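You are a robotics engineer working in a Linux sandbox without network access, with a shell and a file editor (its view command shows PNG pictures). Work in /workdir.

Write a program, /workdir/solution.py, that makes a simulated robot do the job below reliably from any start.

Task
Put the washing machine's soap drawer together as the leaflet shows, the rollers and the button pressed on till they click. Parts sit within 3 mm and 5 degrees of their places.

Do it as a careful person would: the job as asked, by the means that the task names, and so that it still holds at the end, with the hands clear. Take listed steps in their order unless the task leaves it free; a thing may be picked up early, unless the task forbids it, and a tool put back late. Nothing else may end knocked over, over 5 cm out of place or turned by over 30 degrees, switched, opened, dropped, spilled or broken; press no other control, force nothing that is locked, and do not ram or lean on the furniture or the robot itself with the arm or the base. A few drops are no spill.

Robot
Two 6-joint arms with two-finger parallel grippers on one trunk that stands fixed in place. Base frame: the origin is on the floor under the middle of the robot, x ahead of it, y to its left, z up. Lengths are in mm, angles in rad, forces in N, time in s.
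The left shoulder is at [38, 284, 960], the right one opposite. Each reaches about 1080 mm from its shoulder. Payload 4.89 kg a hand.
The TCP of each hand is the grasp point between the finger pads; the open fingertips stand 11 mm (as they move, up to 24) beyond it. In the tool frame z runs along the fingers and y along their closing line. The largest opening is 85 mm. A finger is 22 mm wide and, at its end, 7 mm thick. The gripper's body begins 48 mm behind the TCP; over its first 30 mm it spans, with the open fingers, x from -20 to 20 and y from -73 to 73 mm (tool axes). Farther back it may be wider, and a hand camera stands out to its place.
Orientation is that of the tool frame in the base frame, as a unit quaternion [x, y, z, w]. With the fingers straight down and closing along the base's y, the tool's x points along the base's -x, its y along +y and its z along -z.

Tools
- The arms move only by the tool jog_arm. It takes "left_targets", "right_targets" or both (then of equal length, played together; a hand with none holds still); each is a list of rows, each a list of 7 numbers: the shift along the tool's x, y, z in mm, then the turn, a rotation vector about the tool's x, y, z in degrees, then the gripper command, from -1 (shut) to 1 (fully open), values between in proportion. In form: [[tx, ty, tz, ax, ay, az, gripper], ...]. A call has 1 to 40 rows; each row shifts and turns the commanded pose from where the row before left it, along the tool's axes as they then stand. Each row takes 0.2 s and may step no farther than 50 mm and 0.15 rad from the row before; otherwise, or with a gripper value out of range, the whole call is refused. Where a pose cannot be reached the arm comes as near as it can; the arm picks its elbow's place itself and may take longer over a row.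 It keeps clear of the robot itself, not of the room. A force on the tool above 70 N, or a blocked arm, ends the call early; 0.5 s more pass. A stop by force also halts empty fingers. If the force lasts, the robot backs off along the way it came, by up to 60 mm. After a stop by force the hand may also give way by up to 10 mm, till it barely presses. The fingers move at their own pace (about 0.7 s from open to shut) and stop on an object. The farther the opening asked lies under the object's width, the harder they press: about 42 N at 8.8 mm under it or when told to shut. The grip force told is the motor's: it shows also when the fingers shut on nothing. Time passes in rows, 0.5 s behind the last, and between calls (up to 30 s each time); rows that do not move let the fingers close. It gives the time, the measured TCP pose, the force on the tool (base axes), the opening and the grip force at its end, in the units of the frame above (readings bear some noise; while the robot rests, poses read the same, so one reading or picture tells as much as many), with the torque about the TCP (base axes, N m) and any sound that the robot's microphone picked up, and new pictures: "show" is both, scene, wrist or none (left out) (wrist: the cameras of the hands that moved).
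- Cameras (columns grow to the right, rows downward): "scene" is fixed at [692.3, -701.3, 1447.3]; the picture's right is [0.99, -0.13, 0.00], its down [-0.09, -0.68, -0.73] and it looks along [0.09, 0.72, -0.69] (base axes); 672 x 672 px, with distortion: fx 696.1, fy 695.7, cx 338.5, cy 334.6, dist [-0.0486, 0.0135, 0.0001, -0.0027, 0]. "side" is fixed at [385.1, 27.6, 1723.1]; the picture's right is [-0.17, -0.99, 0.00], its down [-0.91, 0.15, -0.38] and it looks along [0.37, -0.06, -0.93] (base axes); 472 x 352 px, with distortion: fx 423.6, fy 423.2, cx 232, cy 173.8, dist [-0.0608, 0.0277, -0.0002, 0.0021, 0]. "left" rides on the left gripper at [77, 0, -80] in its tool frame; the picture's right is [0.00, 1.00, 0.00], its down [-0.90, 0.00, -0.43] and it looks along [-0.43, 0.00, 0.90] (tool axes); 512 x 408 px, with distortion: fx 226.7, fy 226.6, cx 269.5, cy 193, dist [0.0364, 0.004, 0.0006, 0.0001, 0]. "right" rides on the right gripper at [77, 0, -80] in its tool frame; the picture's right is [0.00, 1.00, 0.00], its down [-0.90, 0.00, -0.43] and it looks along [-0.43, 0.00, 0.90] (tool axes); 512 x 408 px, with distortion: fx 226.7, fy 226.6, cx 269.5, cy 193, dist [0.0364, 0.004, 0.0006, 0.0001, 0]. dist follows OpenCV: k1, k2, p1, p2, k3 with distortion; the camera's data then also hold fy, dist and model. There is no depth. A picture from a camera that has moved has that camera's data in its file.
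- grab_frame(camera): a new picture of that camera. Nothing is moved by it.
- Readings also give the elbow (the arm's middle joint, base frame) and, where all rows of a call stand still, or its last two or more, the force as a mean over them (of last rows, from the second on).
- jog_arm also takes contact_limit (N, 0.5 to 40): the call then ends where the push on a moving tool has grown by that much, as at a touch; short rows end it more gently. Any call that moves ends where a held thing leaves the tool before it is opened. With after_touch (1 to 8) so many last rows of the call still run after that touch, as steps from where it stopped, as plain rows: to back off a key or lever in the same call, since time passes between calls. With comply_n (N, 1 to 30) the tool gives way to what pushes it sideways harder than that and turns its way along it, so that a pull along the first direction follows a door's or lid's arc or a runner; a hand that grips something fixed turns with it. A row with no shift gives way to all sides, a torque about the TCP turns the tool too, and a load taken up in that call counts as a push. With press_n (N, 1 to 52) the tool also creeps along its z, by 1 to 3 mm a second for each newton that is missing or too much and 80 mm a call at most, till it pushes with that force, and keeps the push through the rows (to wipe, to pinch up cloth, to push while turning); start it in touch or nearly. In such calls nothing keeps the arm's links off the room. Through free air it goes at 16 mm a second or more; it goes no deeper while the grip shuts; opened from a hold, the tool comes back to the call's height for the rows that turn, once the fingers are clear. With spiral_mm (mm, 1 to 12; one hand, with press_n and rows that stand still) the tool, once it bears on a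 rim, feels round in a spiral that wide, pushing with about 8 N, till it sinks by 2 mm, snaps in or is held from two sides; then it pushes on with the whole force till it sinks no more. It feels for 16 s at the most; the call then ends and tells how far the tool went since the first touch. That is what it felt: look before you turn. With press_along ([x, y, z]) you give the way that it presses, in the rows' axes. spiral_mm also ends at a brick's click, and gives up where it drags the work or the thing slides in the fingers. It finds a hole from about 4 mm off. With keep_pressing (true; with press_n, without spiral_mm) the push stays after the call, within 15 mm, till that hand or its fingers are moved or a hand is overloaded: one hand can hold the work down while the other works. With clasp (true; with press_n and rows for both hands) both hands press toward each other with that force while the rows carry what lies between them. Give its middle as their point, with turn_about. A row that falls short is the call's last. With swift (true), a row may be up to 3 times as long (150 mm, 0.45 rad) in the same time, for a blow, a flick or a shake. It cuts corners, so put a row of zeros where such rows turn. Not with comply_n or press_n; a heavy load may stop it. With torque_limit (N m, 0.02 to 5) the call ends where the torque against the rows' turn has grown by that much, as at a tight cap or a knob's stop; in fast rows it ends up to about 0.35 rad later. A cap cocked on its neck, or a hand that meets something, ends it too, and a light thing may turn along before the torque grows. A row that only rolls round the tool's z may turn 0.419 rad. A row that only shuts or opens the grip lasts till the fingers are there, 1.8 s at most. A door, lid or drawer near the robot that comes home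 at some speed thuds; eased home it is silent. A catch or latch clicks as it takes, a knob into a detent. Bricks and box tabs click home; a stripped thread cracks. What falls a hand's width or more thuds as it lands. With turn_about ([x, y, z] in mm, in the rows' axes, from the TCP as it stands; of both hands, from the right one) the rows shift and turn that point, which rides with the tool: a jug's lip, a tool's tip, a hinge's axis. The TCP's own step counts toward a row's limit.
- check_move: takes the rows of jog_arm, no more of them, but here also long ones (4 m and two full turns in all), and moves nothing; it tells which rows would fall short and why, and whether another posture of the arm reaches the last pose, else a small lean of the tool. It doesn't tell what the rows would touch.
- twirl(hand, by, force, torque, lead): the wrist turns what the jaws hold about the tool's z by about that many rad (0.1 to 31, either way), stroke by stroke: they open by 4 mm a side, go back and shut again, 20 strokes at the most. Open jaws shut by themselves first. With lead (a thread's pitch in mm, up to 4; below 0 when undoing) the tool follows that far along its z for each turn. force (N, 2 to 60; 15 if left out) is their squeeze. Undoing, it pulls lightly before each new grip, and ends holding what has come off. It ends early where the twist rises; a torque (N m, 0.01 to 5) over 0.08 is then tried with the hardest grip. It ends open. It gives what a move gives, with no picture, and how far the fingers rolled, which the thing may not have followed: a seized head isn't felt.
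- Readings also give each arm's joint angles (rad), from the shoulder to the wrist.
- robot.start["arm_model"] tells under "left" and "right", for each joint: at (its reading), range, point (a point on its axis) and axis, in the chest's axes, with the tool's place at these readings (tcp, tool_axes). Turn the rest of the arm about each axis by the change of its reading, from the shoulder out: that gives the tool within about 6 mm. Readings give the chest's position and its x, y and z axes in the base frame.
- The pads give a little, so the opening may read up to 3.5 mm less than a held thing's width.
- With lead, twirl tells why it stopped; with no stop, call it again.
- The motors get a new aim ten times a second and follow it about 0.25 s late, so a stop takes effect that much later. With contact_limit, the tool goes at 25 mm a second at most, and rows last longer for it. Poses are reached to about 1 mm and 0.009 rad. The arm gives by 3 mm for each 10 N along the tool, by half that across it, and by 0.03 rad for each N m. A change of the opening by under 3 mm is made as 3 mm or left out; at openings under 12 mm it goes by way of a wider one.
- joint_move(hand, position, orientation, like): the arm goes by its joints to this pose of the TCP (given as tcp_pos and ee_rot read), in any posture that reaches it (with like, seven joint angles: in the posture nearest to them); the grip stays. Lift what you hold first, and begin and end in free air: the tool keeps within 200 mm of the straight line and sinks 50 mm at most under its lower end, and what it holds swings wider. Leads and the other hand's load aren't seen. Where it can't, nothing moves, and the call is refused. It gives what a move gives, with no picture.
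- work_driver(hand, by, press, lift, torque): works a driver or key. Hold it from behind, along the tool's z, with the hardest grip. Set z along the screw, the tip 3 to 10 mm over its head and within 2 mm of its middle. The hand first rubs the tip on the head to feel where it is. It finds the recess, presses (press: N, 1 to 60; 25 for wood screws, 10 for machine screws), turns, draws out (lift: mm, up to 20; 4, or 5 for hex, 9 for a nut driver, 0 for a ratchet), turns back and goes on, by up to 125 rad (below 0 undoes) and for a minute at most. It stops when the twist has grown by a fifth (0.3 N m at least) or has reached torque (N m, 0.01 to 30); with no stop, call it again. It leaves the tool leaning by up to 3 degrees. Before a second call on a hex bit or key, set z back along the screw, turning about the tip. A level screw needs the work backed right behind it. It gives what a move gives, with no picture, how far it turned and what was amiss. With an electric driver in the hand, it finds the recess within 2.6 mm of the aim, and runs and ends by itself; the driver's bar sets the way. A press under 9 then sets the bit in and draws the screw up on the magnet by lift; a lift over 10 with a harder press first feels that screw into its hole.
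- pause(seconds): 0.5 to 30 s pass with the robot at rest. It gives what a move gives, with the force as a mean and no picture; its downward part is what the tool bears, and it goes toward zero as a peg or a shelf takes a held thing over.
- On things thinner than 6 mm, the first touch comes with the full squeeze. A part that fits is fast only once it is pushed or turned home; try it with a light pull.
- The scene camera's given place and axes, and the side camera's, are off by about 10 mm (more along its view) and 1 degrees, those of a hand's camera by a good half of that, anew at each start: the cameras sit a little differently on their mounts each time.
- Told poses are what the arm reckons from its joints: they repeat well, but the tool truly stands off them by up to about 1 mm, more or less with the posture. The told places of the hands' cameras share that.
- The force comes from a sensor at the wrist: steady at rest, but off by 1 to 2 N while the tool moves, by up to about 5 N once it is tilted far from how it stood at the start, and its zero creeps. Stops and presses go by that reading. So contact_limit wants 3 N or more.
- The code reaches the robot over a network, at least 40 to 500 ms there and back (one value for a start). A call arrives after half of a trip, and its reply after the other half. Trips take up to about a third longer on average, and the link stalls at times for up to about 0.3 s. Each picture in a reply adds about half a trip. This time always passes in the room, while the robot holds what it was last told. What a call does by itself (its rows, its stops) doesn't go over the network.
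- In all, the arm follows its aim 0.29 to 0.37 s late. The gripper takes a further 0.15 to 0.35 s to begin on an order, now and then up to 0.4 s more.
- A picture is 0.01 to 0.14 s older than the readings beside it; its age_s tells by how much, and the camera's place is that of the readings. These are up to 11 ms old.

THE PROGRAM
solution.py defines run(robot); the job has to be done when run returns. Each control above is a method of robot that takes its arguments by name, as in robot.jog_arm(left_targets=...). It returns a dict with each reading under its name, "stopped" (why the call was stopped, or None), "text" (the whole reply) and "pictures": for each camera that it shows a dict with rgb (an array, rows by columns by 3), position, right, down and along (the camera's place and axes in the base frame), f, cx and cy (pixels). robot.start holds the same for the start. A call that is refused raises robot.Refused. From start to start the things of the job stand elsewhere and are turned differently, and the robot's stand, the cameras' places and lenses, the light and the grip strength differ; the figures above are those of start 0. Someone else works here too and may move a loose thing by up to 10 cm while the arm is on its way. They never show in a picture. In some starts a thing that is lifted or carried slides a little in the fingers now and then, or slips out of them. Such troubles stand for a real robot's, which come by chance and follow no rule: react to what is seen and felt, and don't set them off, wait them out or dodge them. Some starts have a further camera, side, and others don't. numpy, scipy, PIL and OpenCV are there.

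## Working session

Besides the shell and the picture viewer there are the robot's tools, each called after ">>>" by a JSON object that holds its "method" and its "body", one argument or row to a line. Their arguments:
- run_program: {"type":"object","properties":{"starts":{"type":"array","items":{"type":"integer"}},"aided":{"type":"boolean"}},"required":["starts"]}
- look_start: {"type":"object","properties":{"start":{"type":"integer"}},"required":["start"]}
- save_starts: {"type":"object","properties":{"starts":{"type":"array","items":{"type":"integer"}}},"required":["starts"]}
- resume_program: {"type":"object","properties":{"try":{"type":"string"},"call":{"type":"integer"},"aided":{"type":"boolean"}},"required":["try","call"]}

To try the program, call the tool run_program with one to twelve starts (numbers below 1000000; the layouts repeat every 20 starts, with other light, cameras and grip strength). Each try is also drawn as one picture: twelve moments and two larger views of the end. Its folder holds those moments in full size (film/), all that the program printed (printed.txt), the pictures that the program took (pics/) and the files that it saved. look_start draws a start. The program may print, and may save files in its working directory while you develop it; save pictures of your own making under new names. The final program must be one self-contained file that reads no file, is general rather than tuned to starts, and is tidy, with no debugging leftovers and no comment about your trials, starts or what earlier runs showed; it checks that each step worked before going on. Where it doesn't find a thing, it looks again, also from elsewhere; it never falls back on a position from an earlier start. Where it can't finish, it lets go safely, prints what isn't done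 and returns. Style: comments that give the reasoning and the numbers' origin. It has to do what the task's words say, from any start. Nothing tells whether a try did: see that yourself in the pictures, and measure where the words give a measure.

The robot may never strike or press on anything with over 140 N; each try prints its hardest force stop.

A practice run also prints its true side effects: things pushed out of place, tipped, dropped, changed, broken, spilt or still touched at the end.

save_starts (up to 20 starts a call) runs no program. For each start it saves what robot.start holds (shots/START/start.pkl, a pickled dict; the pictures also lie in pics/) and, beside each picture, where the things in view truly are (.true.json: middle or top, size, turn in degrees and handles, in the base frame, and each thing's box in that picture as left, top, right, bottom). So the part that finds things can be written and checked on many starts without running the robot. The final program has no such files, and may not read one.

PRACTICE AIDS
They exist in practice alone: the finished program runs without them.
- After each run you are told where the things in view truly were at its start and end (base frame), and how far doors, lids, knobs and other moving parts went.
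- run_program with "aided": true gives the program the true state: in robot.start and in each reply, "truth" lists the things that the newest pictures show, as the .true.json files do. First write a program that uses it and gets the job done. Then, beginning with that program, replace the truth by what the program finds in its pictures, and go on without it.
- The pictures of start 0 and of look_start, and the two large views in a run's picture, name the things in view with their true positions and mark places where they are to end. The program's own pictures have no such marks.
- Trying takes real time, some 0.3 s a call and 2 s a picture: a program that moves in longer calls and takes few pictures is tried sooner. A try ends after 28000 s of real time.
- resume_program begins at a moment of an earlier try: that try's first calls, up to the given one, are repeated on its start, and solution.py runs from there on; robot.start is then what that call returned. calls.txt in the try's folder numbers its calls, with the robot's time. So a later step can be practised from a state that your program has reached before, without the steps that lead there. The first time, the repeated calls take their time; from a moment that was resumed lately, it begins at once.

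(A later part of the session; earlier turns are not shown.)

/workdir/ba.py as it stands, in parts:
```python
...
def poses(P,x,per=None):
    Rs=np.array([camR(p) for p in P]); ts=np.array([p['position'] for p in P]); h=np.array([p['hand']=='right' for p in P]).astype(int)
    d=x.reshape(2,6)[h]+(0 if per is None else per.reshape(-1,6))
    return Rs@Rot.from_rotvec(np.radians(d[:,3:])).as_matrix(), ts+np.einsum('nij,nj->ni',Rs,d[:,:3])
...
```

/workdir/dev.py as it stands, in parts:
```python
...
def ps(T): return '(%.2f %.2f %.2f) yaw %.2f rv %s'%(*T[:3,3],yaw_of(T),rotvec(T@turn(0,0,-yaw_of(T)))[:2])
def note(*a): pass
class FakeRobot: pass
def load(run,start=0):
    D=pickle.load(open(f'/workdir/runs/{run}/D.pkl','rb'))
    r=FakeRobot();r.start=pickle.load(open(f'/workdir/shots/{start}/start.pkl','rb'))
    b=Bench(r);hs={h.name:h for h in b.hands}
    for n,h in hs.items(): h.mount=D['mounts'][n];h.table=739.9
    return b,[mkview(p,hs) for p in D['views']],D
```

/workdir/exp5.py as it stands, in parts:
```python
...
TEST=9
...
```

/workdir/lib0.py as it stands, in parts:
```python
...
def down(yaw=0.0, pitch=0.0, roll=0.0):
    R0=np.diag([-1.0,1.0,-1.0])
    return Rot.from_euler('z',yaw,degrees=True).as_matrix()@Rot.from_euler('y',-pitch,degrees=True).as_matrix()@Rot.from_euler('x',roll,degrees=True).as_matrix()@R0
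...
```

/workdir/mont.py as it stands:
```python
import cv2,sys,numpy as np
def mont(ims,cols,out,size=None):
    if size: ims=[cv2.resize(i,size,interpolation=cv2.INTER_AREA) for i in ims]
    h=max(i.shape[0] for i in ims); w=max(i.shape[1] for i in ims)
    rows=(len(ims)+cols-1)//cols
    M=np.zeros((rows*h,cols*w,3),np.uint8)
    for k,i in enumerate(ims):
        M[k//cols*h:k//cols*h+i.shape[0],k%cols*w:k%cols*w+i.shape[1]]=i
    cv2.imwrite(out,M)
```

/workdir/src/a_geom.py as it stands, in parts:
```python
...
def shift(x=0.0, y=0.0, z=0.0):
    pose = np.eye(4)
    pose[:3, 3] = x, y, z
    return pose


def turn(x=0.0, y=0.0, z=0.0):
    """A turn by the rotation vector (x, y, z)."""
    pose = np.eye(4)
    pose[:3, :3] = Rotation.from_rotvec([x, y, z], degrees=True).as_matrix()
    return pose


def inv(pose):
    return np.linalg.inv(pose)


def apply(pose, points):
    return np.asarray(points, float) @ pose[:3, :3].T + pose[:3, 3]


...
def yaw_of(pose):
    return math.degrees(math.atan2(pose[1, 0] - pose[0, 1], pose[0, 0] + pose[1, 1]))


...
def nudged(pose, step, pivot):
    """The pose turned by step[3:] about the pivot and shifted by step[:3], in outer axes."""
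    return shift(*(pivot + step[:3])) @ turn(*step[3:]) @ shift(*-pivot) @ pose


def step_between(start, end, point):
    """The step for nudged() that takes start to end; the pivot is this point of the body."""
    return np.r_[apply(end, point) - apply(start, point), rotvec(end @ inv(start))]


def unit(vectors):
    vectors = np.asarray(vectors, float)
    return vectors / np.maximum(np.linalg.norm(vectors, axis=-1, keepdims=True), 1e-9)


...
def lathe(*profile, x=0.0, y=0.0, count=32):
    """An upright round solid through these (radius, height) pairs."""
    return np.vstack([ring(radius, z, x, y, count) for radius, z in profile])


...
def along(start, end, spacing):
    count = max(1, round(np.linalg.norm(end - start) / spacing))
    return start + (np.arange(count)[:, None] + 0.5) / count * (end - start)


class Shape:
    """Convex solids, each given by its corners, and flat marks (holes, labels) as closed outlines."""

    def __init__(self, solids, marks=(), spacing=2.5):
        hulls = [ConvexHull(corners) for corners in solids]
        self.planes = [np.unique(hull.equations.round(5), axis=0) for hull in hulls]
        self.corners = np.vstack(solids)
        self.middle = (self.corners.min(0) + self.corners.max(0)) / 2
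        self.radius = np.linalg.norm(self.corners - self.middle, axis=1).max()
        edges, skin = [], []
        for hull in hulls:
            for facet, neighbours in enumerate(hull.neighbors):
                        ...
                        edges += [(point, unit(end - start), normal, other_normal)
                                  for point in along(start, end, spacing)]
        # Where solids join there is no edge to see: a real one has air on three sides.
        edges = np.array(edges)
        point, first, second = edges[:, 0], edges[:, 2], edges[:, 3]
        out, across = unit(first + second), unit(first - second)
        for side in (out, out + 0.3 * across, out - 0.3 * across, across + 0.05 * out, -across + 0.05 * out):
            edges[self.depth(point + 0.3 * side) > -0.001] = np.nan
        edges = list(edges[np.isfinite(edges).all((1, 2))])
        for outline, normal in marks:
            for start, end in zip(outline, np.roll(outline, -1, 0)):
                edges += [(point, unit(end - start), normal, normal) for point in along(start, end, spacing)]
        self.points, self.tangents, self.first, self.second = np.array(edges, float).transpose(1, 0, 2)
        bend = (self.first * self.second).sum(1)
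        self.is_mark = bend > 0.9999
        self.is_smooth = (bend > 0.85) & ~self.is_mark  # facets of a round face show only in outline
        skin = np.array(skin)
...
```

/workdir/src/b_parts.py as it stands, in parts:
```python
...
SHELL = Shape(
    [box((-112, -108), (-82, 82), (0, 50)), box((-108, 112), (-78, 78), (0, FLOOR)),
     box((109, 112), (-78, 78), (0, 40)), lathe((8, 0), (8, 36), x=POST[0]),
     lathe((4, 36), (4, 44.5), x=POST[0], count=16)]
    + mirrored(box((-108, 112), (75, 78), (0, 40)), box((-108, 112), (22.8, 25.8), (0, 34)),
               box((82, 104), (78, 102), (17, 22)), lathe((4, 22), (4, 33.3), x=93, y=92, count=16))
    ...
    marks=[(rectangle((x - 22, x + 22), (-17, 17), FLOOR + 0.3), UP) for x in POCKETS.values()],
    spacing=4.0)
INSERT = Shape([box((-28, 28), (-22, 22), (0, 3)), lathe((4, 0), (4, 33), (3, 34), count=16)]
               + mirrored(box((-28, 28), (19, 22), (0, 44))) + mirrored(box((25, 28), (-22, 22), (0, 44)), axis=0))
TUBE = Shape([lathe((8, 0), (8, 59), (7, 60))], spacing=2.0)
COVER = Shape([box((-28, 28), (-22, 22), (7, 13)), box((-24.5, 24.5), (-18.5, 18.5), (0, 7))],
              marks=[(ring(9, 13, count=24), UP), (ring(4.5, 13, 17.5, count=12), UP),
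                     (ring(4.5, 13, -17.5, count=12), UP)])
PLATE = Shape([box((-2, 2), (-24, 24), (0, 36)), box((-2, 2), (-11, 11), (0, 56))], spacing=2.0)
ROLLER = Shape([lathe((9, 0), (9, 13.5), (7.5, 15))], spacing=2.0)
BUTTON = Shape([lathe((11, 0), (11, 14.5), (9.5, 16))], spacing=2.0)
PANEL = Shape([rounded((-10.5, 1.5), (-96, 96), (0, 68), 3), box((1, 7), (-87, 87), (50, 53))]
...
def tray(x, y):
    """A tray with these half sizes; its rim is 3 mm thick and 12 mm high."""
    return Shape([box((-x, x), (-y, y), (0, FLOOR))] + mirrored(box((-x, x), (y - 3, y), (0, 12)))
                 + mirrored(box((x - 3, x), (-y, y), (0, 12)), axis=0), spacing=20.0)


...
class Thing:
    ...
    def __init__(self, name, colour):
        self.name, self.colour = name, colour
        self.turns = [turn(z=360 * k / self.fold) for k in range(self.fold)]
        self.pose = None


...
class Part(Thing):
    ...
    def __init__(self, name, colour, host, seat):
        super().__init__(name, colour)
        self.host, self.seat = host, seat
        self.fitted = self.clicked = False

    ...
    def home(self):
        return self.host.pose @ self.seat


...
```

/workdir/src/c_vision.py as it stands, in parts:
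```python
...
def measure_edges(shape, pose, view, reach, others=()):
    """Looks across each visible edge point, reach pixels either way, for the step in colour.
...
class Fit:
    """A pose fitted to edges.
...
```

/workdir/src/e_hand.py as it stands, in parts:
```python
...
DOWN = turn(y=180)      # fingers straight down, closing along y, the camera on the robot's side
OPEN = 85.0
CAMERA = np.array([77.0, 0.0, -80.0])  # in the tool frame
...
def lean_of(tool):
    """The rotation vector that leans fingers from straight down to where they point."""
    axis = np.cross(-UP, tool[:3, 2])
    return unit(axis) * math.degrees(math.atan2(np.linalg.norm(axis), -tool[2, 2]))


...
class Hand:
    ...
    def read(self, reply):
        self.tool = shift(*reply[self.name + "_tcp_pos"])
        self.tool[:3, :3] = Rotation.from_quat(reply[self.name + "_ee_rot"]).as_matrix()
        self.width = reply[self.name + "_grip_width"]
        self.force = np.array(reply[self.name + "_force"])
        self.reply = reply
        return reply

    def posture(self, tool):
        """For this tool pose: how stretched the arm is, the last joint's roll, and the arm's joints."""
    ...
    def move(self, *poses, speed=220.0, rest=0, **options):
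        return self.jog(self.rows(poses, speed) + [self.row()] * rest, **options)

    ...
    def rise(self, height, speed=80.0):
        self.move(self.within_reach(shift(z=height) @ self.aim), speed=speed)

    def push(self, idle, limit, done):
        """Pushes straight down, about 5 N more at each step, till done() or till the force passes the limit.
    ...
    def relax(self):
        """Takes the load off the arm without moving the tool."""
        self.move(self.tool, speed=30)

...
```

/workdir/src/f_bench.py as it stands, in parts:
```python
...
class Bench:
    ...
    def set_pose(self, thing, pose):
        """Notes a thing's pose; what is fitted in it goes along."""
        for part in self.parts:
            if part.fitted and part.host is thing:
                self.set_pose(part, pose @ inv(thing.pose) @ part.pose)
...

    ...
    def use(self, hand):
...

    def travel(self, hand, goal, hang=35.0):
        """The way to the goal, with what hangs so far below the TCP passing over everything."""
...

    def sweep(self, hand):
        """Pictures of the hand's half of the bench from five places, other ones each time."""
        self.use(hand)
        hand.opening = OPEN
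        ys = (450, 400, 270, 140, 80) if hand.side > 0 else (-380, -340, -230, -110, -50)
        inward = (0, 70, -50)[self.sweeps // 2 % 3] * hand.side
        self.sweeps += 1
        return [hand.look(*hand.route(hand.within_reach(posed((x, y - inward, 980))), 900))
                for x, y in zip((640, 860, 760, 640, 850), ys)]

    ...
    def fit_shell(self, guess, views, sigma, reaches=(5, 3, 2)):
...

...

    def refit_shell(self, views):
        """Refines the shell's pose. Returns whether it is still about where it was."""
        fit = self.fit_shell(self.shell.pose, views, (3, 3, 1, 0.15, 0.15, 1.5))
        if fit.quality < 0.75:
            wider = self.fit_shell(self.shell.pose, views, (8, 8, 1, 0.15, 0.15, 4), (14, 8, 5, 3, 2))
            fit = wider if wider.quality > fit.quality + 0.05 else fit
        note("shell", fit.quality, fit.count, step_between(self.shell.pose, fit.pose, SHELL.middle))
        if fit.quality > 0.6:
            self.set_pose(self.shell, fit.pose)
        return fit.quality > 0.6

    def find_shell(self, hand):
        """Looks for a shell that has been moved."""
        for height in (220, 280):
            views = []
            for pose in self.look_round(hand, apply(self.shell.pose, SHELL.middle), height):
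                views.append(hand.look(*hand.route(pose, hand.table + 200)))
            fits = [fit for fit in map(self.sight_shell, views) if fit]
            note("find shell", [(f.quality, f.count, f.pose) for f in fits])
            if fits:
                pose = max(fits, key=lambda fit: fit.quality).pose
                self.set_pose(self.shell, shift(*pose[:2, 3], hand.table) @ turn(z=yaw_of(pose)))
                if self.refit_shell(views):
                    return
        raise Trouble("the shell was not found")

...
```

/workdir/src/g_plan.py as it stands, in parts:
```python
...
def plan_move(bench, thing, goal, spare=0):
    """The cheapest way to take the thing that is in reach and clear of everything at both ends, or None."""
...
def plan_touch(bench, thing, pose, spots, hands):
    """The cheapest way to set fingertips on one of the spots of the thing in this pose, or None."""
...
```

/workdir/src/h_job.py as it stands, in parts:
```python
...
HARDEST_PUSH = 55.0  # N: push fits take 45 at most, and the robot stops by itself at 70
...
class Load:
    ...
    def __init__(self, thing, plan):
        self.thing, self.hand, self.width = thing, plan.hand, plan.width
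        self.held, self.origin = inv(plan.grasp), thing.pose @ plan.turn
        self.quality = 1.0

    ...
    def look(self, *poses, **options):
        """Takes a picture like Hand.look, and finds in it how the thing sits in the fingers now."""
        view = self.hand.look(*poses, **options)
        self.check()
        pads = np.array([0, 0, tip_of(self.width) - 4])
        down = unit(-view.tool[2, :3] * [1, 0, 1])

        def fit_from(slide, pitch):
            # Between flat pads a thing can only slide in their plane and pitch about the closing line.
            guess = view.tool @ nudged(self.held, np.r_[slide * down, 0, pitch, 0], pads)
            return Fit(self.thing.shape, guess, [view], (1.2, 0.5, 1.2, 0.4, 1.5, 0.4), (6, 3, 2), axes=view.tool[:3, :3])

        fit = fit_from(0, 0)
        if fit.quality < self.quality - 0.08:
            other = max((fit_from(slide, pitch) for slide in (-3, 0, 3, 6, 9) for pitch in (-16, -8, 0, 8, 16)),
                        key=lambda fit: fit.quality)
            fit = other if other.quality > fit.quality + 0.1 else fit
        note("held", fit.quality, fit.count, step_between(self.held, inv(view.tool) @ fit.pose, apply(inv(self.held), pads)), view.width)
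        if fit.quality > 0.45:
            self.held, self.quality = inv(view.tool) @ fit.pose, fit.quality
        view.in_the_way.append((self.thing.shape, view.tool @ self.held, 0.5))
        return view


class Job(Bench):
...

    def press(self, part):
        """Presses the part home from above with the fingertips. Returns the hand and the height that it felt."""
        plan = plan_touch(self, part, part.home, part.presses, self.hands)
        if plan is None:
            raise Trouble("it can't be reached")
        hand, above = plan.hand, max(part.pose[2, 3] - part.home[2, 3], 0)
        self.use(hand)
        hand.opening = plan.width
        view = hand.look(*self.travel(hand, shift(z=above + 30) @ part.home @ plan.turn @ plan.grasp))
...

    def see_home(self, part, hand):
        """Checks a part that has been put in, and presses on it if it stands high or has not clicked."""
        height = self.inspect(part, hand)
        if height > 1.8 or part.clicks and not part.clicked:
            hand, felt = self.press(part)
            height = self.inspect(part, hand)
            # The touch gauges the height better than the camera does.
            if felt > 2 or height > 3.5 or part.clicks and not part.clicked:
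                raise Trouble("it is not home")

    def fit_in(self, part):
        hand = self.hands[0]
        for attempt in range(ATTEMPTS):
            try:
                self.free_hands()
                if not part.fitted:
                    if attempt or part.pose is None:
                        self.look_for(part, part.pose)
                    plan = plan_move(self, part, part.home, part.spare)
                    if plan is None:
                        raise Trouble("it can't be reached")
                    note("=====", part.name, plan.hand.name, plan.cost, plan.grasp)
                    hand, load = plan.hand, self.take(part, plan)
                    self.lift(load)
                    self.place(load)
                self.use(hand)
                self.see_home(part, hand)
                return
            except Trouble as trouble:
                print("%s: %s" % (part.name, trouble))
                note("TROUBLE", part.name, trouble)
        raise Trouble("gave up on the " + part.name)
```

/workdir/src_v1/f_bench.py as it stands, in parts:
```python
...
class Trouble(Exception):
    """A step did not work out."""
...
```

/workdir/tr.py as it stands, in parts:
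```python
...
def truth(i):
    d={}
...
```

View /workdir/v/a.png

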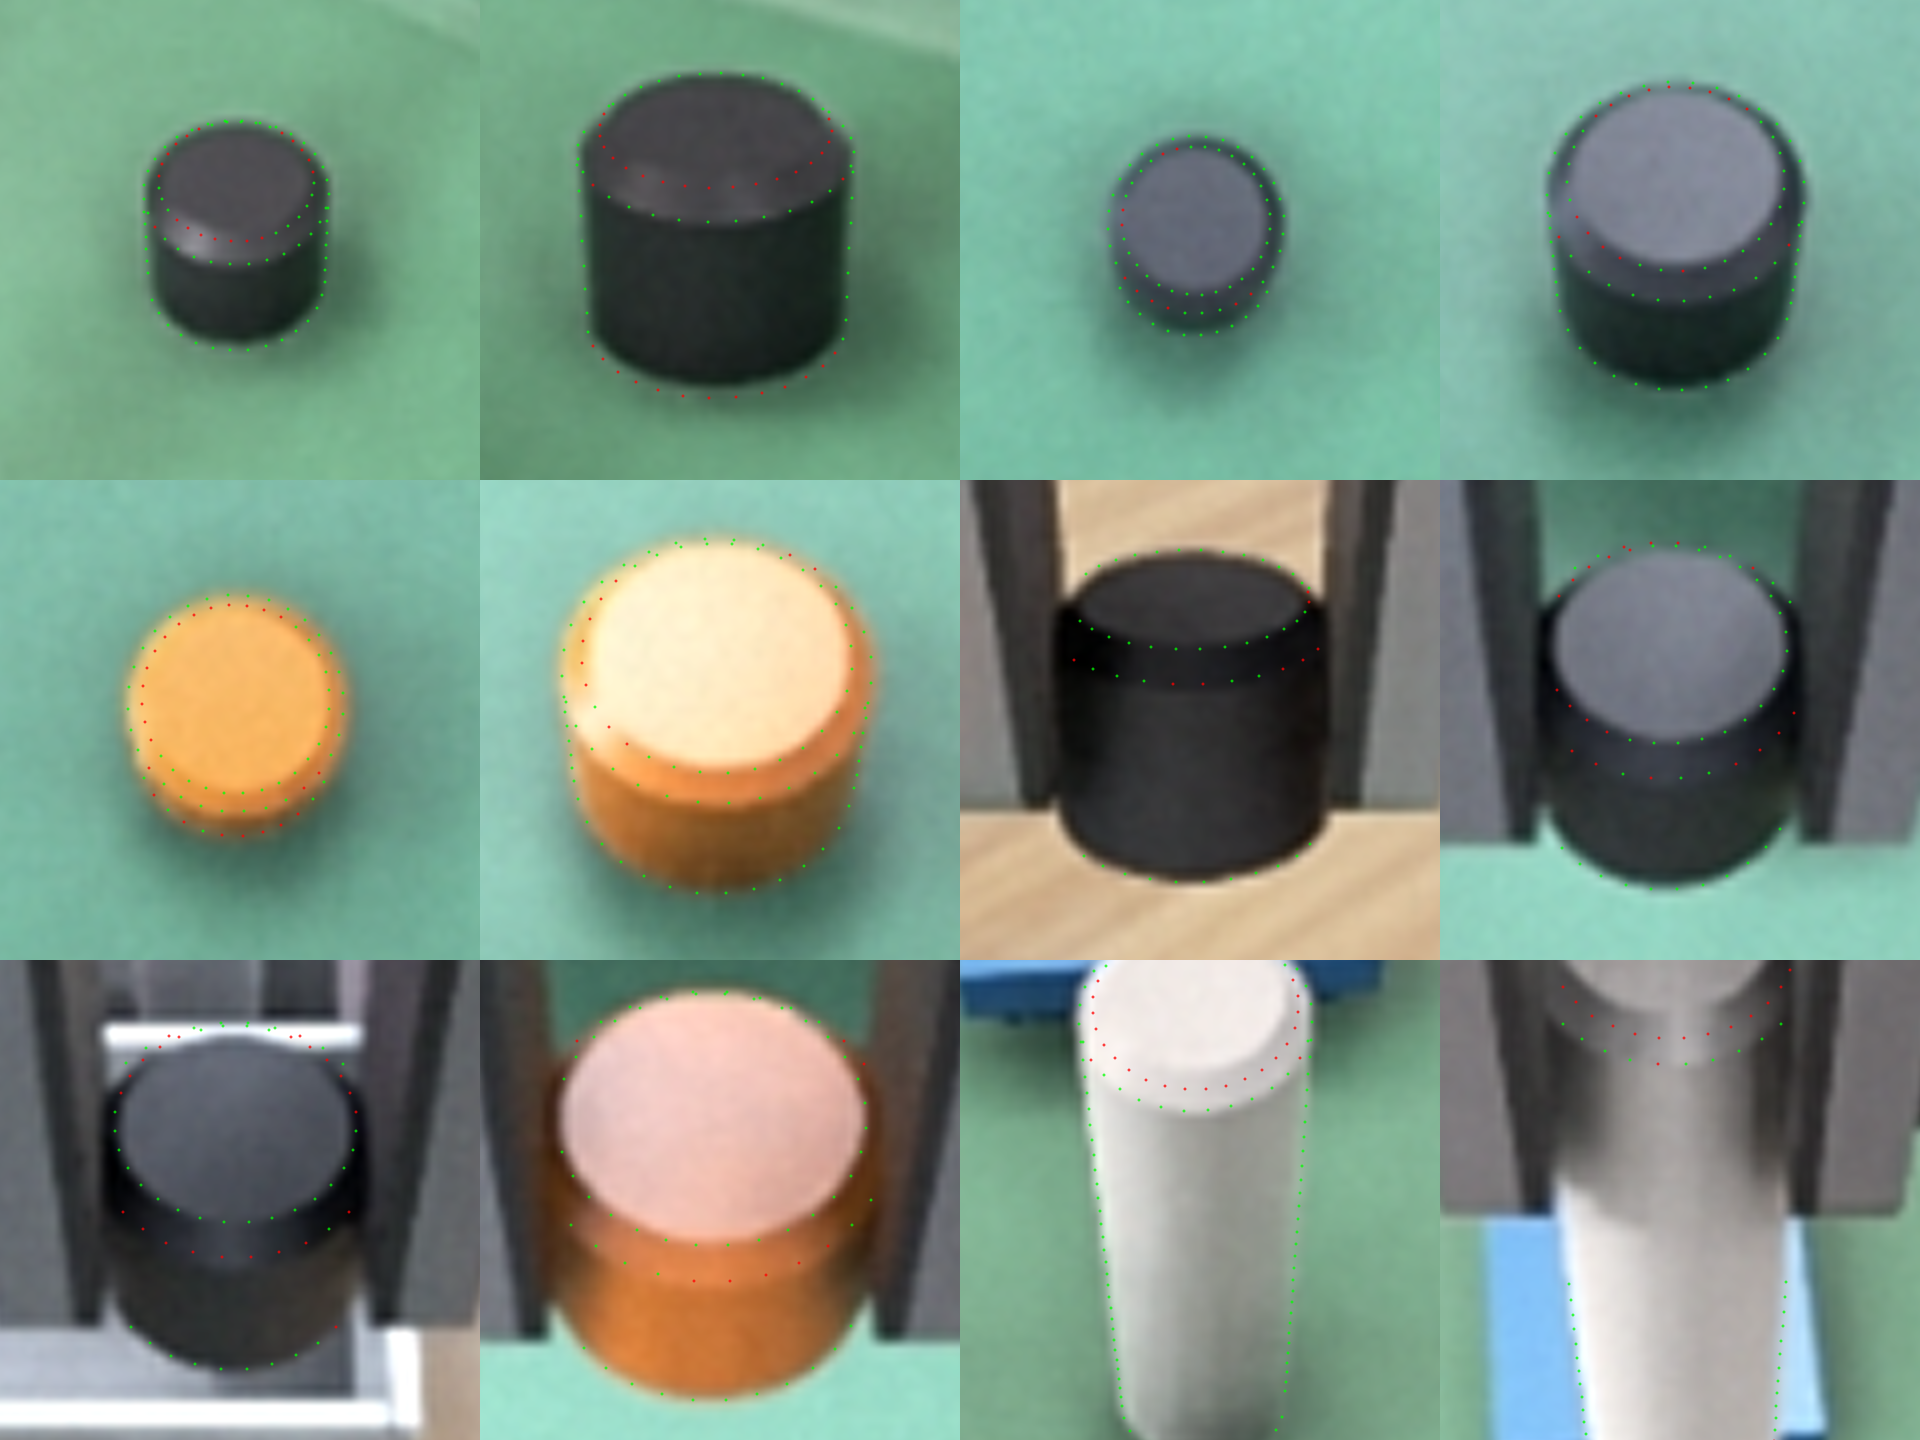

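```bash
cd /workdir && cat > t11.py <<'E'
from dev import *
from scipy.optimize import minimize
b,V,D=load('012_start12',12);b2,V2,_=load('011_start12',12)
def held(v,g): return v.tool@inv(g)
gl=shift(-9.3,0,30.8)@turn(y=-24)@DOWN;gr=shift(0,0,28.7)@DOWN;gt=shift(0,0,70.5)@DOWN
T=(2,2,.2,.01,.01,.01);Hs=(2,2,.7,.1,.2,.1)
cases={'roller':([9,15,1.5,1.5,0.05],[([V[0],V[1]],shift(701,-301,744),T),([V[10],V[11]],shift(685,-182,744),T),([V2[69],V2[70]],shift(701,-301,744),T),([V2[80],V2[81]],shift(685,-182,744),T)]+[([v],held(v,gl),Hs) for v in (V[2],V[3],V2[71],V2[72])]+[([v],held(v,gr),Hs) for v in (V[12],V[13],V2[82],V2[83])]),
 'button':([11,16,1.5,1.5,0.05],[([V[20],V[21]],shift(693,-242,744),T),([V2[90],V2[91]],shift(693,-242,744),T)]+[([v],held(v,gr),Hs) for v in (V[22],V[23],V2[92],V2[93])]),
 'tube':([8,60,1.5,1.5,0.05],[([V2[21],V2[22]],shift(656,208,744),T),([V2[29],V2[30]],shift(650,298,744),T)]+[([v],held(v,gt),Hs) for v in (V2[23],V2[24],V2[31],V2[32])])}
def mk(p):
    R,H,c,h,f=p
    return Shape([lathe((R,f),(R,H-h),(R-c,H))],spacing=2.0)
def ev(p,cs,verbose=False):
    P=mk(p);tot=0;n=0
    for views,pose,sig in cs:
        f=Fit(P,pose,views,sig,(4,2))
        for v in views:
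            _,_,m,h=measure_edges(P,f.pose,v,2.5);tot+=np.where(h>5,np.minimum(m**2,1.5),.5).sum();n+=len(m)
        if verbose:
            g=Fit(P,f.pose,views,(3,3,3,.05,.05,.05),(3,2));print('   q%.2f'%f.quality,ps(inv(pose)@f.pose),' free dz %.2f'%(g.pose[2,3]-pose[2,3]))
    return tot/n
for name,(p,cs) in cases.items():
    p=np.array(p,float);best=ev(p,cs);print(name,best)
    for it in range(3):
        for k in (0,2,3,4):
            for d in (.3,-.3,.1,-.1):
                q=p.copy();q[k]+=d
                e=ev(q,cs)
                if e<best: best,p=e,q
    print(p,best);ev(p,cs,True)
E
python t11.py
```

```text
roller 0.4175154364475311
[ 8.9  15.    1.9   2.    0.25] 0.1952665305200605
   q0.79 (-0.38 0.29 -0.09) yaw -0.00 rv [-0. -0.]  free dz -0.34
   q0.90 (0.50 -0.12 0.19) yaw -0.00 rv [0. 0.]  free dz 1.56
   q0.79 (0.02 0.24 -0.18) yaw -0.00 rv [-0. -0.]  free dz -0.59
   q0.92 (0.34 0.03 0.07) yaw -0.00 rv [ 0. -0.]  free dz 0.51
   q0.87 (0.50 0.43 0.54) yaw -0.00 rv [-0.01  0.  ]  free dz 0.77
   q0.86 (0.42 0.05 0.39) yaw 0.00 rv [-0.01  0.  ]  free dz 0.57
   q0.89 (-0.06 0.33 0.70) yaw -0.00 rv [-0.  0.]  free dz 1.09
   q0.75 (-0.24 0.32 0.51) yaw 0.00 rv [-0.01  0.  ]  free dz 0.89
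   q0.92 (-0.69 0.35 0.03) yaw -0.00 rv [-0.   -0.02]  free dz 0.18
   q0.89 (-0.37 0.02 0.08) yaw 0.00 rv [-0. -0.]  free dz 0.28
   q0.91 (-0.22 0.46 0.32) yaw 0.00 rv [-0.   -0.02]  free dz 0.93
   q0.89 (0.61 0.16 0.34) yaw 0.00 rv [-0. -0.]  free dz 1.04
button 0.3891545765370408
[11.1  16.    1.9   2.2  -0.05] 0.21913993848445593
   q0.85 (0.54 0.42 0.05) yaw 0.00 rv [ 0. -0.]  free dz 0.45
   q0.86 (0.41 0.40 0.04) yaw -0.00 rv [ 0. -0.]  free dz 0.27
   q0.97 (0.28 0.24 0.33) yaw 0.00 rv [-0.   -0.03]  free dz 0.77
   q0.95 (0.40 0.49 0.22) yaw 0.00 rv [-0.   -0.02]  free dz 0.51
   q0.93 (1.45 0.17 0.84) yaw 0.00 rv [-0.   -0.02]  free dz 2.20
   q0.95 (1.66 -0.06 0.78) yaw 0.00 rv [ 0.   -0.01]  free dz 1.91
tube 0.35256387614842566
[ 8.1  60.    2.    2.3  -0.55] 0.22118409013382279
   q0.87 (0.17 0.17 0.09) yaw -0.00 rv [ 0. -0.]  free dz 0.45
   q0.78 (-0.29 0.05 0.14) yaw 0.00 rv [ 0. -0.]  free dz 0.91
   q0.94 (0.82 0.28 -0.13) yaw 0.00 rv [-0.07  0.02]  free dz -0.29
   q0.99 (1.01 0.42 -0.01) yaw -0.00 rv [-0.08  0.08]  free dz -0.12
   q0.91 (1.38 0.21 -0.07) yaw 0.00 rv [-0.06 -0.  ]  free dz -0.26
   q0.99 (0.61 0.34 0.20) yaw -0.00 rv [-0.08  0.07]  free dz 0.25
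```

```bash
cd /workdir && df -h . | tail -1; du -sh runs/011_start12 runs/011_start12/pics; python - <<'E'
s=open('src/b_parts.py').read()
s=s.replace("lathe((8, 0), (8, 59), (7, 60))","lathe((8, 0), (8, 58), (6, 60))").replace("lathe((9, 0), (9, 13.5), (7.5, 15))","lathe((8.9, 0), (8.9, 13), (7, 15))").replace("lathe((11, 0), (11, 14.5), (9.5, 16))","lathe((11, 0), (11, 14), (9, 16))")
s=s.replace("    spacing=4.0)\nINSERT","    spacing=4.0, sharp_foot=False)\nINSERT")
open('src/b_parts.py','w').write(s)
s=open('src/a_geom.py').read()
s=s.replace("def __init__(self, solids, marks=(), spacing=2.5):","def __init__(self, solids, marks=(), spacing=2.5, sharp_foot=True):")
s=s.replace("        edges = list(edges[np.isfinite(edges).all((1, 2))])","        edges = list(edges[np.isfinite(edges).all((1, 2)) & (sharp_foot | (edges[:, 0, 2] > 0.1))])")
open('src/a_geom.py','w').write(s)

s=open('src/f_bench.py').read()
a=s.index("    def refit_shell"); b=s.index("    def find_shell")
s=s[:a]+'''    def refit_shell(self, views):
        """Refines the shell's pose, level on the bench. Returns whether it is still about where it was."""
        guess = shift(*self.shell.pose[:2, 3], views[0].hand.table) @ turn(z=yaw_of(self.shell.pose))
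        fit = self.fit_shell(guess, views, (3, 3, 0.2, 0.05, 0.05, 1.5))
        if fit.quality < 0.75:
            wider = self.fit_shell(guess, views, (8, 8, 0.2, 0.05, 0.05, 4), (14, 8, 5, 3, 2))
            fit = wider if wider.quality > fit.quality + 0.05 else fit
        note("shell", fit.quality, fit.count, step_between(self.shell.pose, fit.pose, SHELL.middle))
        if fit.quality > 0.6:
            self.set_pose(self.shell, fit.pose)
        return fit.quality > 0.6

'''+s[b:]
s=s.replace('''                pose = max(fits, key=lambda fit: fit.quality).pose
                self.set_pose(self.shell, shift(*pose[:2, 3], hand.table) @ turn(z=yaw_of(pose)))
''','''                self.set_pose(self.shell, max(fits, key=lambda fit: fit.quality).pose)
''')
open('src/f_bench.py','w').write(s)

s=open('src/g_plan.py').read()
s+='''

def arms_apart(*hands_and_tools):
    """The least distance between the two arms' middle lines and cameras at these tool poses."""
    lines = []
    for hand, tool in hands_and_tools:
        joints = hand.posture(tool)[2] + [apply(tool, CAMERA)]
        lines.append(np.vstack([along(start, end, 20) for start, end in zip(joints, joints[1:])]))
    return np.linalg.norm(lines[0][:, None] - lines[1], axis=2).min()


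def plan_press(bench, part):
    """Plans for the hand that presses on the part and, if need be, for one that holds the shell down.

    The rollers' pins stand outside the shell's foot, so a push of over 25 N on them would tip it.
    The other hand then rests on the opposite wall.
    """
    side = part.seat[1, 3] if part.host is bench.shell else 0
    if abs(side) < 78:
        return plan_touch(bench, part, part.home, part.presses, bench.hands), None
    best, least = (None, None), math.inf
    for presser, holder in itertools.permutations(bench.hands):
        press = plan_touch(bench, part, part.home, part.presses, [presser])
        for x, closing in itertools.product((-70, 0, 70), (X, Y)) if press else ():
            hold = plan_touch(bench, bench.shell, bench.shell.pose, [((x, -np.sign(side) * 76.5, 40), closing, 0)], [holder])
            if hold:
                # The arms' links are up to 120 mm thick.
                apart = arms_apart((presser, part.home @ press.turn @ press.grasp), (holder, bench.shell.pose @ hold.grasp))
                cost = press.cost + hold.cost + max(220 - apart, 0) / 20
                if apart > 140 and cost < least:
                    best, least = (press, hold), cost
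    return best
'''
open('src/g_plan.py','w').write(s)

s=open('src/h_job.py').read()
s=s.replace('''        self.held, self.origin = inv(plan.grasp), thing.pose @ plan.turn
''','''        self.origin = thing.pose @ plan.turn
        # Shutting pads centre and square the thing, but leave it where it is within their plane.
        missed = step_between(np.eye(4), inv(self.hand.tool) @ self.origin @ plan.grasp, np.zeros(3))
        self.held = nudged(inv(plan.grasp), missed * [1, 0, 1, 0, 1, 0], np.zeros(3))
''')
s=s.replace('''            return Fit(self.thing.shape, guess, [view], (1.2, 0.5, 1.2, 0.4, 1.5, 0.4), (6, 3, 2), axes=view.tool[:3, :3])''',
'''            return Fit(self.thing.shape, guess, [view], (0.7, 0.4, 1.5, 0.4, 1.0, 0.4), (6, 3, 2), axes=axes)''')
s=s.replace('''        down = unit(-view.tool[2, :3] * [1, 0, 1])
''','''        down = unit(-view.tool[2, :3] * [1, 0, 1])
        axes = view.tool[:3, :3] @ np.c_[np.cross(Y, down), Y, down]
''')
s=s.replace('''        hand.opening = OPEN
        middle = apply(part.home''','''        self.use(hand)
        hand.opening = OPEN
        middle = apply(part.home''').replace("                self.use(hand)\n                self.see_home","                self.see_home")
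a=s.index("    def press(self"); b=s.index("    def see_home")
s=s[:a]+'''    def touch(self, hand, goal, above=0.0):
        """Sets the fingertips on something that is at the goal or so far above it. Returns the idle force."""
        hand.move(shift(z=above + 6) @ goal, speed=60, rest=2)
        idle = hand.force
        if not hand.move(shift(z=-5) @ goal, speed=15, contact_limit=4):
            raise Trouble("the fingertips found nothing to press on")
        note("touch", hand.name, goal, hand.tool[2, 3] - goal[2, 3])
        return idle

    def press(self, part):
        """Presses the part home from above with the fingertips. Returns the hand and the height that it felt."""
        plan, hold = plan_press(self, part)
        if plan is None:
            raise Trouble("it can't be reached")
        hand, above = plan.hand, max(part.pose[2, 3] - part.home[2, 3], 0)
        self.use(hand)
        hand.opening = plan.width
        view = hand.look(*self.travel(hand, shift(z=above + 30) @ part.home @ plan.turn @ plan.grasp))
        if not self.refit_shell([view]):
            self.find_shell(hand)
            raise Trouble("the shell was moved")
        if hold:
            wall = self.shell.pose @ hold.grasp
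            hold.hand.opening = 0
            hold.hand.move(*self.travel(hold.hand, shift(z=30) @ wall))
            hold.hand.push(self.touch(hold.hand, wall), 7, lambda: hold.hand.tool[2, 3] < wall[2, 3] - 3)
        goal, clicks = part.home @ plan.turn @ plan.grasp, hand.clicks
        idle = self.touch(hand, goal, above)

        def height():
            return hand.tool[2, 3] - goal[2, 3]

        if part.clicks:
            hand.push(idle, HARDEST_PUSH, lambda: height() < -3 or hand.clicks > clicks + TEST)
            part.clicked = hand.clicks > clicks or hand.force[2] - idle[2] > HARDEST_PUSH and height() < 0.8
        else:
            hand.push(idle, HARDEST_PUSH, lambda: height() < 1.2)
            hand.push(idle, min(hand.force[2] - idle[2] + 8, HARDEST_PUSH), lambda: height() < -2)
        felt = height()
        note("pressed", felt, hand.force - idle, hand.clicks - clicks)
        hand.relax()
        hand.rise(40)
        return hand, felt

'''+s[b:]
open('src/h_job.py','w').write(s)
E
cat > t6.py <<'E'
from dev import *
from tr import truth
def scene(i):
    r=FakeRobot();r.start=pickle.load(open(f'/workdir/shots/{i}/start.pkl','rb'));b=Job(r);T=truth(i)
    def pose(t,shape): return shift(*t['centre'])@turn(z=t['yaw']+90)@shift(*-shape.middle)
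    get=lambda w:[t for t in T if all(x in t['name'] for x in w.split())]
    b.shell.pose=pose(get('shell')[0],SHELL)
    for n,s in (('cup',tray(120,100)),('panel tray',tray(110,110))):
        for t in get(n): b.trays.append((s,shift(*t['centre'][:2],740)@turn(z=t['yaw']+90)))
    for p,w,k in zip(b.parts,['pink insert','blue insert','tube','tube','pink cover','blue cover','comb','flap','roller','roller','button','front panel'],[0,0,0,1,0,0,0,0,0,1,0,0]):
        p.pose=pose(get(w)[k],p.shape)
        if p.shape is COVER: p.pose[2,3]+=.5
    return b
if __name__=='__main__':
  for i in map(int,sys.argv[1:]):
    b=scene(i);t0=time.time();s=''
    plans=[plan_move(b,p,p.home) for p in b.parts if p.clicks]
    if not all(p and p.cost<6 for p in plans):
        goal=shift(-40)@b.shell.pose;pl=plan_move(b,b.shell,goal);s+=' DRAW %s'%(pl and (pl.hand.name,round(pl.cost,1)),);b.shell.pose=goal
    for p in b.parts:
        pl=plan_move(b,p,p.home,p.spare)
        if pl is None: s+=' | %s NONE'%p.name
        else: s+=' | %s%s p%.0f c%.1f'%(type(p).__name__[:2],pl.hand.name[0].upper(),np.linalg.norm(lean_of(pl.grasp)),pl.cost)
        p.pose=p.home;p.fitted=True
        a,h=plan_press(b,p)
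        s+=' P:NONE' if a is None else ' P:%s%.1f'%(a.hand.name[0],a.cost)
        if h: s+=' H%.1f x%.0f d%.0f'%(h.cost,h.grasp[0,3],arms_apart((a.hand,p.home@a.turn@a.grasp),(h.hand,b.shell.pose@h.grasp)))
    print(i,'%.0fs'%(time.time()-t0),s,flush=True)
E
python t6.py 0 1 2 3 4 5 6 7 8 9 > /tmp/a.txt & python t6.py 10 11 12 13 14 15 16 17 18 19 > /tmp/b.txt; wait; cat /tmp/a.txt /tmp/b.txt
```

```text
/dev/vda        252G  2.0G   80G   3% /
100M	runs/011_start12
0 14s  | InL p8 c2.7 P:r0.4 | InL p0 c1.3 P:r0.0 | TuR p0 c1.2 P:r0.5 | TuL p0 c0.7 P:r0.0 | CoL p8 c4.0 P:r0.5 | CoL p0 c2.5 P:r0.0 | PlR p0 c1.5 P:r0.0 | PlR p0 c2.4 P:l0.7 | RoL p16 c4.5 P:l2.0 H0.0 x-70 d193 | RoR p0 c2.8 P:r1.0 H0.0 x-70 d194 | BuR p8 c2.7 P:r2.0 | PaR p0 c1.8 P:r0.0
1 5s  | InL p0 c1.1 P:r0.0 | InL p0 c1.2 P:l0.0 | TuL p0 c0.6 P:l0.0 | TuL p0 c0.6 P:r0.0 | CoL p0 c3.2 P:r0.0 | CoL p0 c2.9 P:l0.0 | PlR p0 c1.1 P:l0.0 | PlR p0 c1.1 P:r0.0 | RoR p0 c1.4 P:r0.3 H0.0 x-70 d192 | RoR p0 c1.4 P:r0.4 H0.4 x-70 d205 | BuR p0 c1.4 P:l0.0 | PaR p0 c1.4 P:l0.0
2 6s  | InL p0 c1.2 P:r0.0 | InL p0 c1.3 P:r0.0 | TuR p0 c0.7 P:r0.0 | TuL p0 c0.7 P:l0.0 | CoL p0 c3.0 P:r0.0 | CoL p0 c2.6 P:r0.0 | PlR p0 c1.5 P:r0.0 | PlR p0 c1.5 P:l0.0 | RoL p0 c2.2 P:l0.1 H0.0 x-70 d194 | RoR p0 c1.8 P:r0.1 H0.0 x-70 d194 | BuR p0 c1.4 P:r0.4 | PaR p0 c1.7 P:r0.0
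3 12s  | InL p0 c1.1 P:l0.2 | InL p0 c1.3 P:r0.0 | TuL p0 c0.9 P:l0.3 | TuL p0 c0.7 P:r0.0 | CoL p0 c2.7 P:l0.2 | CoL p0 c2.5 P:r0.0 | PlR p0 c1.5 P:r0.0 | PlR p16 c3.4 P:l0.0 | RoL p0 c2.7 P:l0.6 H0.0 x-70 d194 | RoR p8 c3.9 P:r1.7 H0.0 x-70 d193 | BuL p16 c2.9 P:l1.8 | PaR p0 c1.8 P:r0.0
4 5s  | InL p0 c1.3 P:l0.0 | InL p0 c1.3 P:l0.0 | TuL p0 c0.7 P:l0.0 | TuL p0 c0.7 P:l0.0 | CoL p0 c2.5 P:l0.0 | CoL p0 c2.5 P:l0.0 | PlR p8 c2.0 P:l0.0 | PlR p0 c1.3 P:l0.0 | RoR p0 c1.6 P:r0.2 H0.0 x-70 d186 | RoR p0 c1.5 P:l0.1 H0.3 x-70 d227 | BuR p0 c1.2 P:r0.0 | PaR p16 c4.3 P:l1.0
5 12s  | InL p8 c2.5 P:r0.0 | InL p0 c1.3 P:l0.0 | TuR p0 c0.7 P:r0.0 | TuL p0 c0.7 P:l0.0 | CoL p8 c4.0 P:r0.0 | CoL p0 c2.6 P:l0.0 | PlR p0 c1.4 P:r0.0 | PlR p0 c1.4 P:r0.0 | RoR p8 c4.6 P:l2.0 H0.0 x-70 d193 | RoR p0 c1.8 P:r0.1 H0.0 x-70 d194 | BuR p0 c1.1 P:r0.1 | PaR p0 c1.7 P:l0.0
6 9s  | InL p0 c1.1 P:l0.0 | InL p0 c1.3 P:l0.0 | TuL p0 c0.7 P:l0.0 | TuL p0 c0.7 P:r0.0 | CoL p0 c2.5 P:l0.0 | CoL p0 c2.5 P:l0.0 | PlR p0 c1.4 P:r0.0 | PlR p0 c2.5 P:l0.0 | RoL p0 c2.1 P:l0.1 H0.0 x-70 d194 | RoR p0 c2.3 P:r0.7 H0.0 x-70 d194 | BuL p8 c2.6 P:l0.7 | PaR p0 c1.7 P:l0.0
7 7s  | InL p0 c1.3 P:l0.0 | InL p0 c1.3 P:l0.0 | TuL p0 c0.7 P:l0.0 | TuL p0 c0.7 P:r0.0 | CoL p0 c3.0 P:l0.0 | CoL p0 c2.5 P:l0.0 | PlR p0 c1.3 P:l0.0 | PlR p0 c1.4 P:l0.0 | RoL p0 c1.8 P:l0.1 H0.0 x-70 d194 | RoR p0 c1.7 P:r0.1 H0.0 x-70 d194 | BuR p0 c1.1 P:l0.0 | PaR p0 c1.6 P:l0.0
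8 12s  | InL p0 c1.3 P:l0.0 | InL p0 c1.3 P:l0.0 | TuL p0 c0.7 P:l0.0 | TuL p0 c0.7 P:l0.0 | CoL p0 c2.8 P:l0.0 | CoL p0 c2.5 P:l0.0 | PlR p0 c1.3 P:l0.0 | PlR p16 c3.9 P:l0.0 | RoL p0 c1.8 P:l0.1 H0.0 x-70 d194 | RoR p16 c4.4 P:r2.0 H0.0 x-70 d193 | BuL p8 c1.9 P:l0.9 | PaR p0 c1.6 P:l0.0
9 13s  DRAW ('right', 1.2) | InL p8 c2.7 P:r0.6 | InL p0 c1.6 P:l0.0 | TuR p8 c1.8 P:r0.7 | TuL p0 c0.7 P:l0.0 | CoL p8 c4.0 P:r0.6 | CoL p0 c2.5 P:l0.0 | PlR p0 c1.5 P:r0.0 | PlR p8 c2.8 P:l0.9 | RoL p24 c6.4 P:l2.3 H0.0 x-70 d184 | RoR p0 c2.5 P:r0.8 H0.0 x-70 d194 | BuR p8 c2.8 P:r2.0 | PaR p0 c2.7 P:l0.0
10 6s  | InL p0 c1.0 P:r0.0 | InL p0 c1.5 P:r0.0 | TuL p0 c0.7 P:r0.0 | TuL p0 c1.0 P:r0.0 | CoL p0 c2.8 P:r0.0 | CoL p0 c2.8 P:r0.0 | PlR p0 c1.5 P:r0.0 | PlR p0 c1.6 P:r0.0 | RoR p0 c1.9 P:r0.1 H0.3 x-70 d222 | RoR p0 c1.7 P:l0.1 H0.0 x-70 d192 | BuR p0 c1.1 P:r0.0 | PaR p16 c4.4 P:r1.8
11 7s  | InL p0 c1.1 P:r0.0 | InL p0 c1.3 P:r0.0 | TuL p0 c0.7 P:r0.0 | TuL p0 c0.7 P:l0.0 | CoL p0 c2.7 P:r0.0 | CoL p0 c2.5 P:r0.0 | PlR p0 c1.5 P:r0.0 | PlR p0 c1.3 P:l0.0 | RoL p0 c2.1 P:l0.1 H0.0 x-70 d194 | RoR p0 c1.8 P:r0.1 H0.0 x-70 d194 | BuR p0 c1.1 P:r0.1 | PaR p0 c1.8 P:r0.0
12 6s  | InL p0 c1.3 P:l0.0 | InL p0 c1.3 P:l0.0 | TuL p0 c0.7 P:l0.0 | TuL p0 c0.7 P:r0.0 | CoL p0 c3.0 P:l0.0 | CoL p0 c2.5 P:l0.0 | PlR p0 c1.5 P:r0.0 | PlR p0 c1.3 P:l0.0 | RoL p0 c1.9 P:l0.1 H0.0 x-70 d194 | RoR p0 c1.8 P:r0.1 H0.0 x-70 d194 | BuR p0 c1.5 P:l0.0 | PaR p0 c1.7 P:l0.0
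13 9s  | InL p0 c1.3 P:r0.0 | InL p0 c1.3 P:r0.0 | TuR p0 c0.7 P:r0.0 | TuL p0 c0.7 P:l0.0 | CoL p0 c2.8 P:r0.0 | CoL p0 c2.5 P:r0.0 | PlR p0 c1.5 P:r0.0 | PlR p0 c1.4 P:l0.0 | RoL p8 c3.5 P:l0.6 H0.0 x-70 d194 | RoR p0 c1.8 P:r0.1 H0.0 x-70 d194 | BuR p0 c1.5 P:r0.5 | PaR p0 c1.8 P:r0.0
14 12s  DRAW ('left', 1.1) | InL p0 c1.3 P:l0.0 | InL p0 c1.3 P:r0.0 | TuL p0 c0.7 P:l0.0 | TuL p0 c0.7 P:l0.0 | CoL p0 c2.8 P:l0.0 | CoL p0 c2.5 P:r0.0 | PlR p0 c1.3 P:r0.0 | PlR p8 c3.0 P:l0.0 | RoL p0 c1.8 P:l0.1 H0.0 x-70 d194 | RoR p8 c3.8 P:r1.6 H0.0 x-70 d193 | BuL p0 c1.6 P:l0.0 | PaR p0 c1.6 P:r0.0
15 13s  DRAW ('right', 1.1) | InL p0 c1.3 P:l0.0 | InL p0 c1.3 P:l0.0 | TuL p0 c0.7 P:l0.0 | TuL p0 c0.7 P:r0.0 | CoL p0 c2.5 P:l0.0 | CoL p0 c2.5 P:l0.0 | PlL p0 c1.2 P:l0.0 | PlL p8 c2.7 P:l0.0 | RoL p0 c1.9 P:l0.1 H0.0 x-70 d192 | RoL p0 c2.8 P:r2.0 H0.0 x-70 d193 | BuL p0 c1.1 P:l0.0 | PaR p0 c1.5 P:l0.0
16 13s  | InL p0 c1.3 P:l0.0 | InL p0 c1.3 P:l0.0 | TuL p0 c0.7 P:l0.0 | TuL p0 c0.7 P:l0.0 | CoL p0 c2.7 P:l0.0 | CoL p0 c2.5 P:l0.0 | PlL p0 c1.2 P:l0.0 | PlL p8 c2.7 P:l0.0 | RoL p0 c1.9 P:l0.1 H0.1 x-70 d188 | RoL p8 c4.9 P:r2.8 H0.0 x-70 d188 | BuL p0 c1.5 P:l0.5 | PaR p0 c1.6 P:l0.0
17 9s  | InL p0 c1.3 P:r0.0 | InL p0 c1.3 P:r0.0 | TuL p0 c0.7 P:l0.0 | TuL p0 c0.7 P:l0.0 | CoL p0 c2.5 P:r0.0 | CoL p0 c2.6 P:r0.0 | PlR p0 c1.4 P:r0.0 | PlR p0 c1.9 P:l0.0 | RoL p0 c1.8 P:l0.1 H0.0 x-70 d194 | RoR p0 c2.2 P:r0.5 H0.0 x-70 d194 | BuL p8 c2.0 P:l0.4 | PaR p0 c1.7 P:r0.0
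18 13s  DRAW ('right', 1.1) | InL p8 c2.3 P:r0.2 | InL p8 c2.3 P:l0.0 | TuL p8 c1.5 P:r0.3 | TuL p0 c0.7 P:l0.0 | CoL p8 c3.5 P:r0.3 | CoL p0 c2.5 P:l0.0 | PlR p0 c1.4 P:r0.0 | PlR p0 c2.3 P:l0.4 | RoL p16 c5.2 P:l1.9 H0.0 x-70 d189 | RoR p0 c2.0 P:r0.4 H0.0 x-70 d194 | BuR p8 c2.5 P:r1.8 | PaR p0 c1.7 P:l0.0
19 15s  DRAW ('left', 1.1) | InL p8 c2.5 P:r0.3 | InL p0 c1.3 P:r0.0 | TuR p0 c1.0 P:r0.4 | TuL p0 c0.7 P:r0.0 | CoL p8 c3.8 P:r0.3 | CoL p0 c2.6 P:r0.0 | PlR p0 c1.5 P:r0.0 | PlR p0 c2.2 P:l0.5 | RoL p16 c4.2 P:l1.8 H0.0 x-70 d193 | RoR p0 c2.6 P:r0.9 H0.0 x-70 d194 | BuR p8 c2.6 P:r2.0 | PaR p0 c1.9 P:r0.0
```

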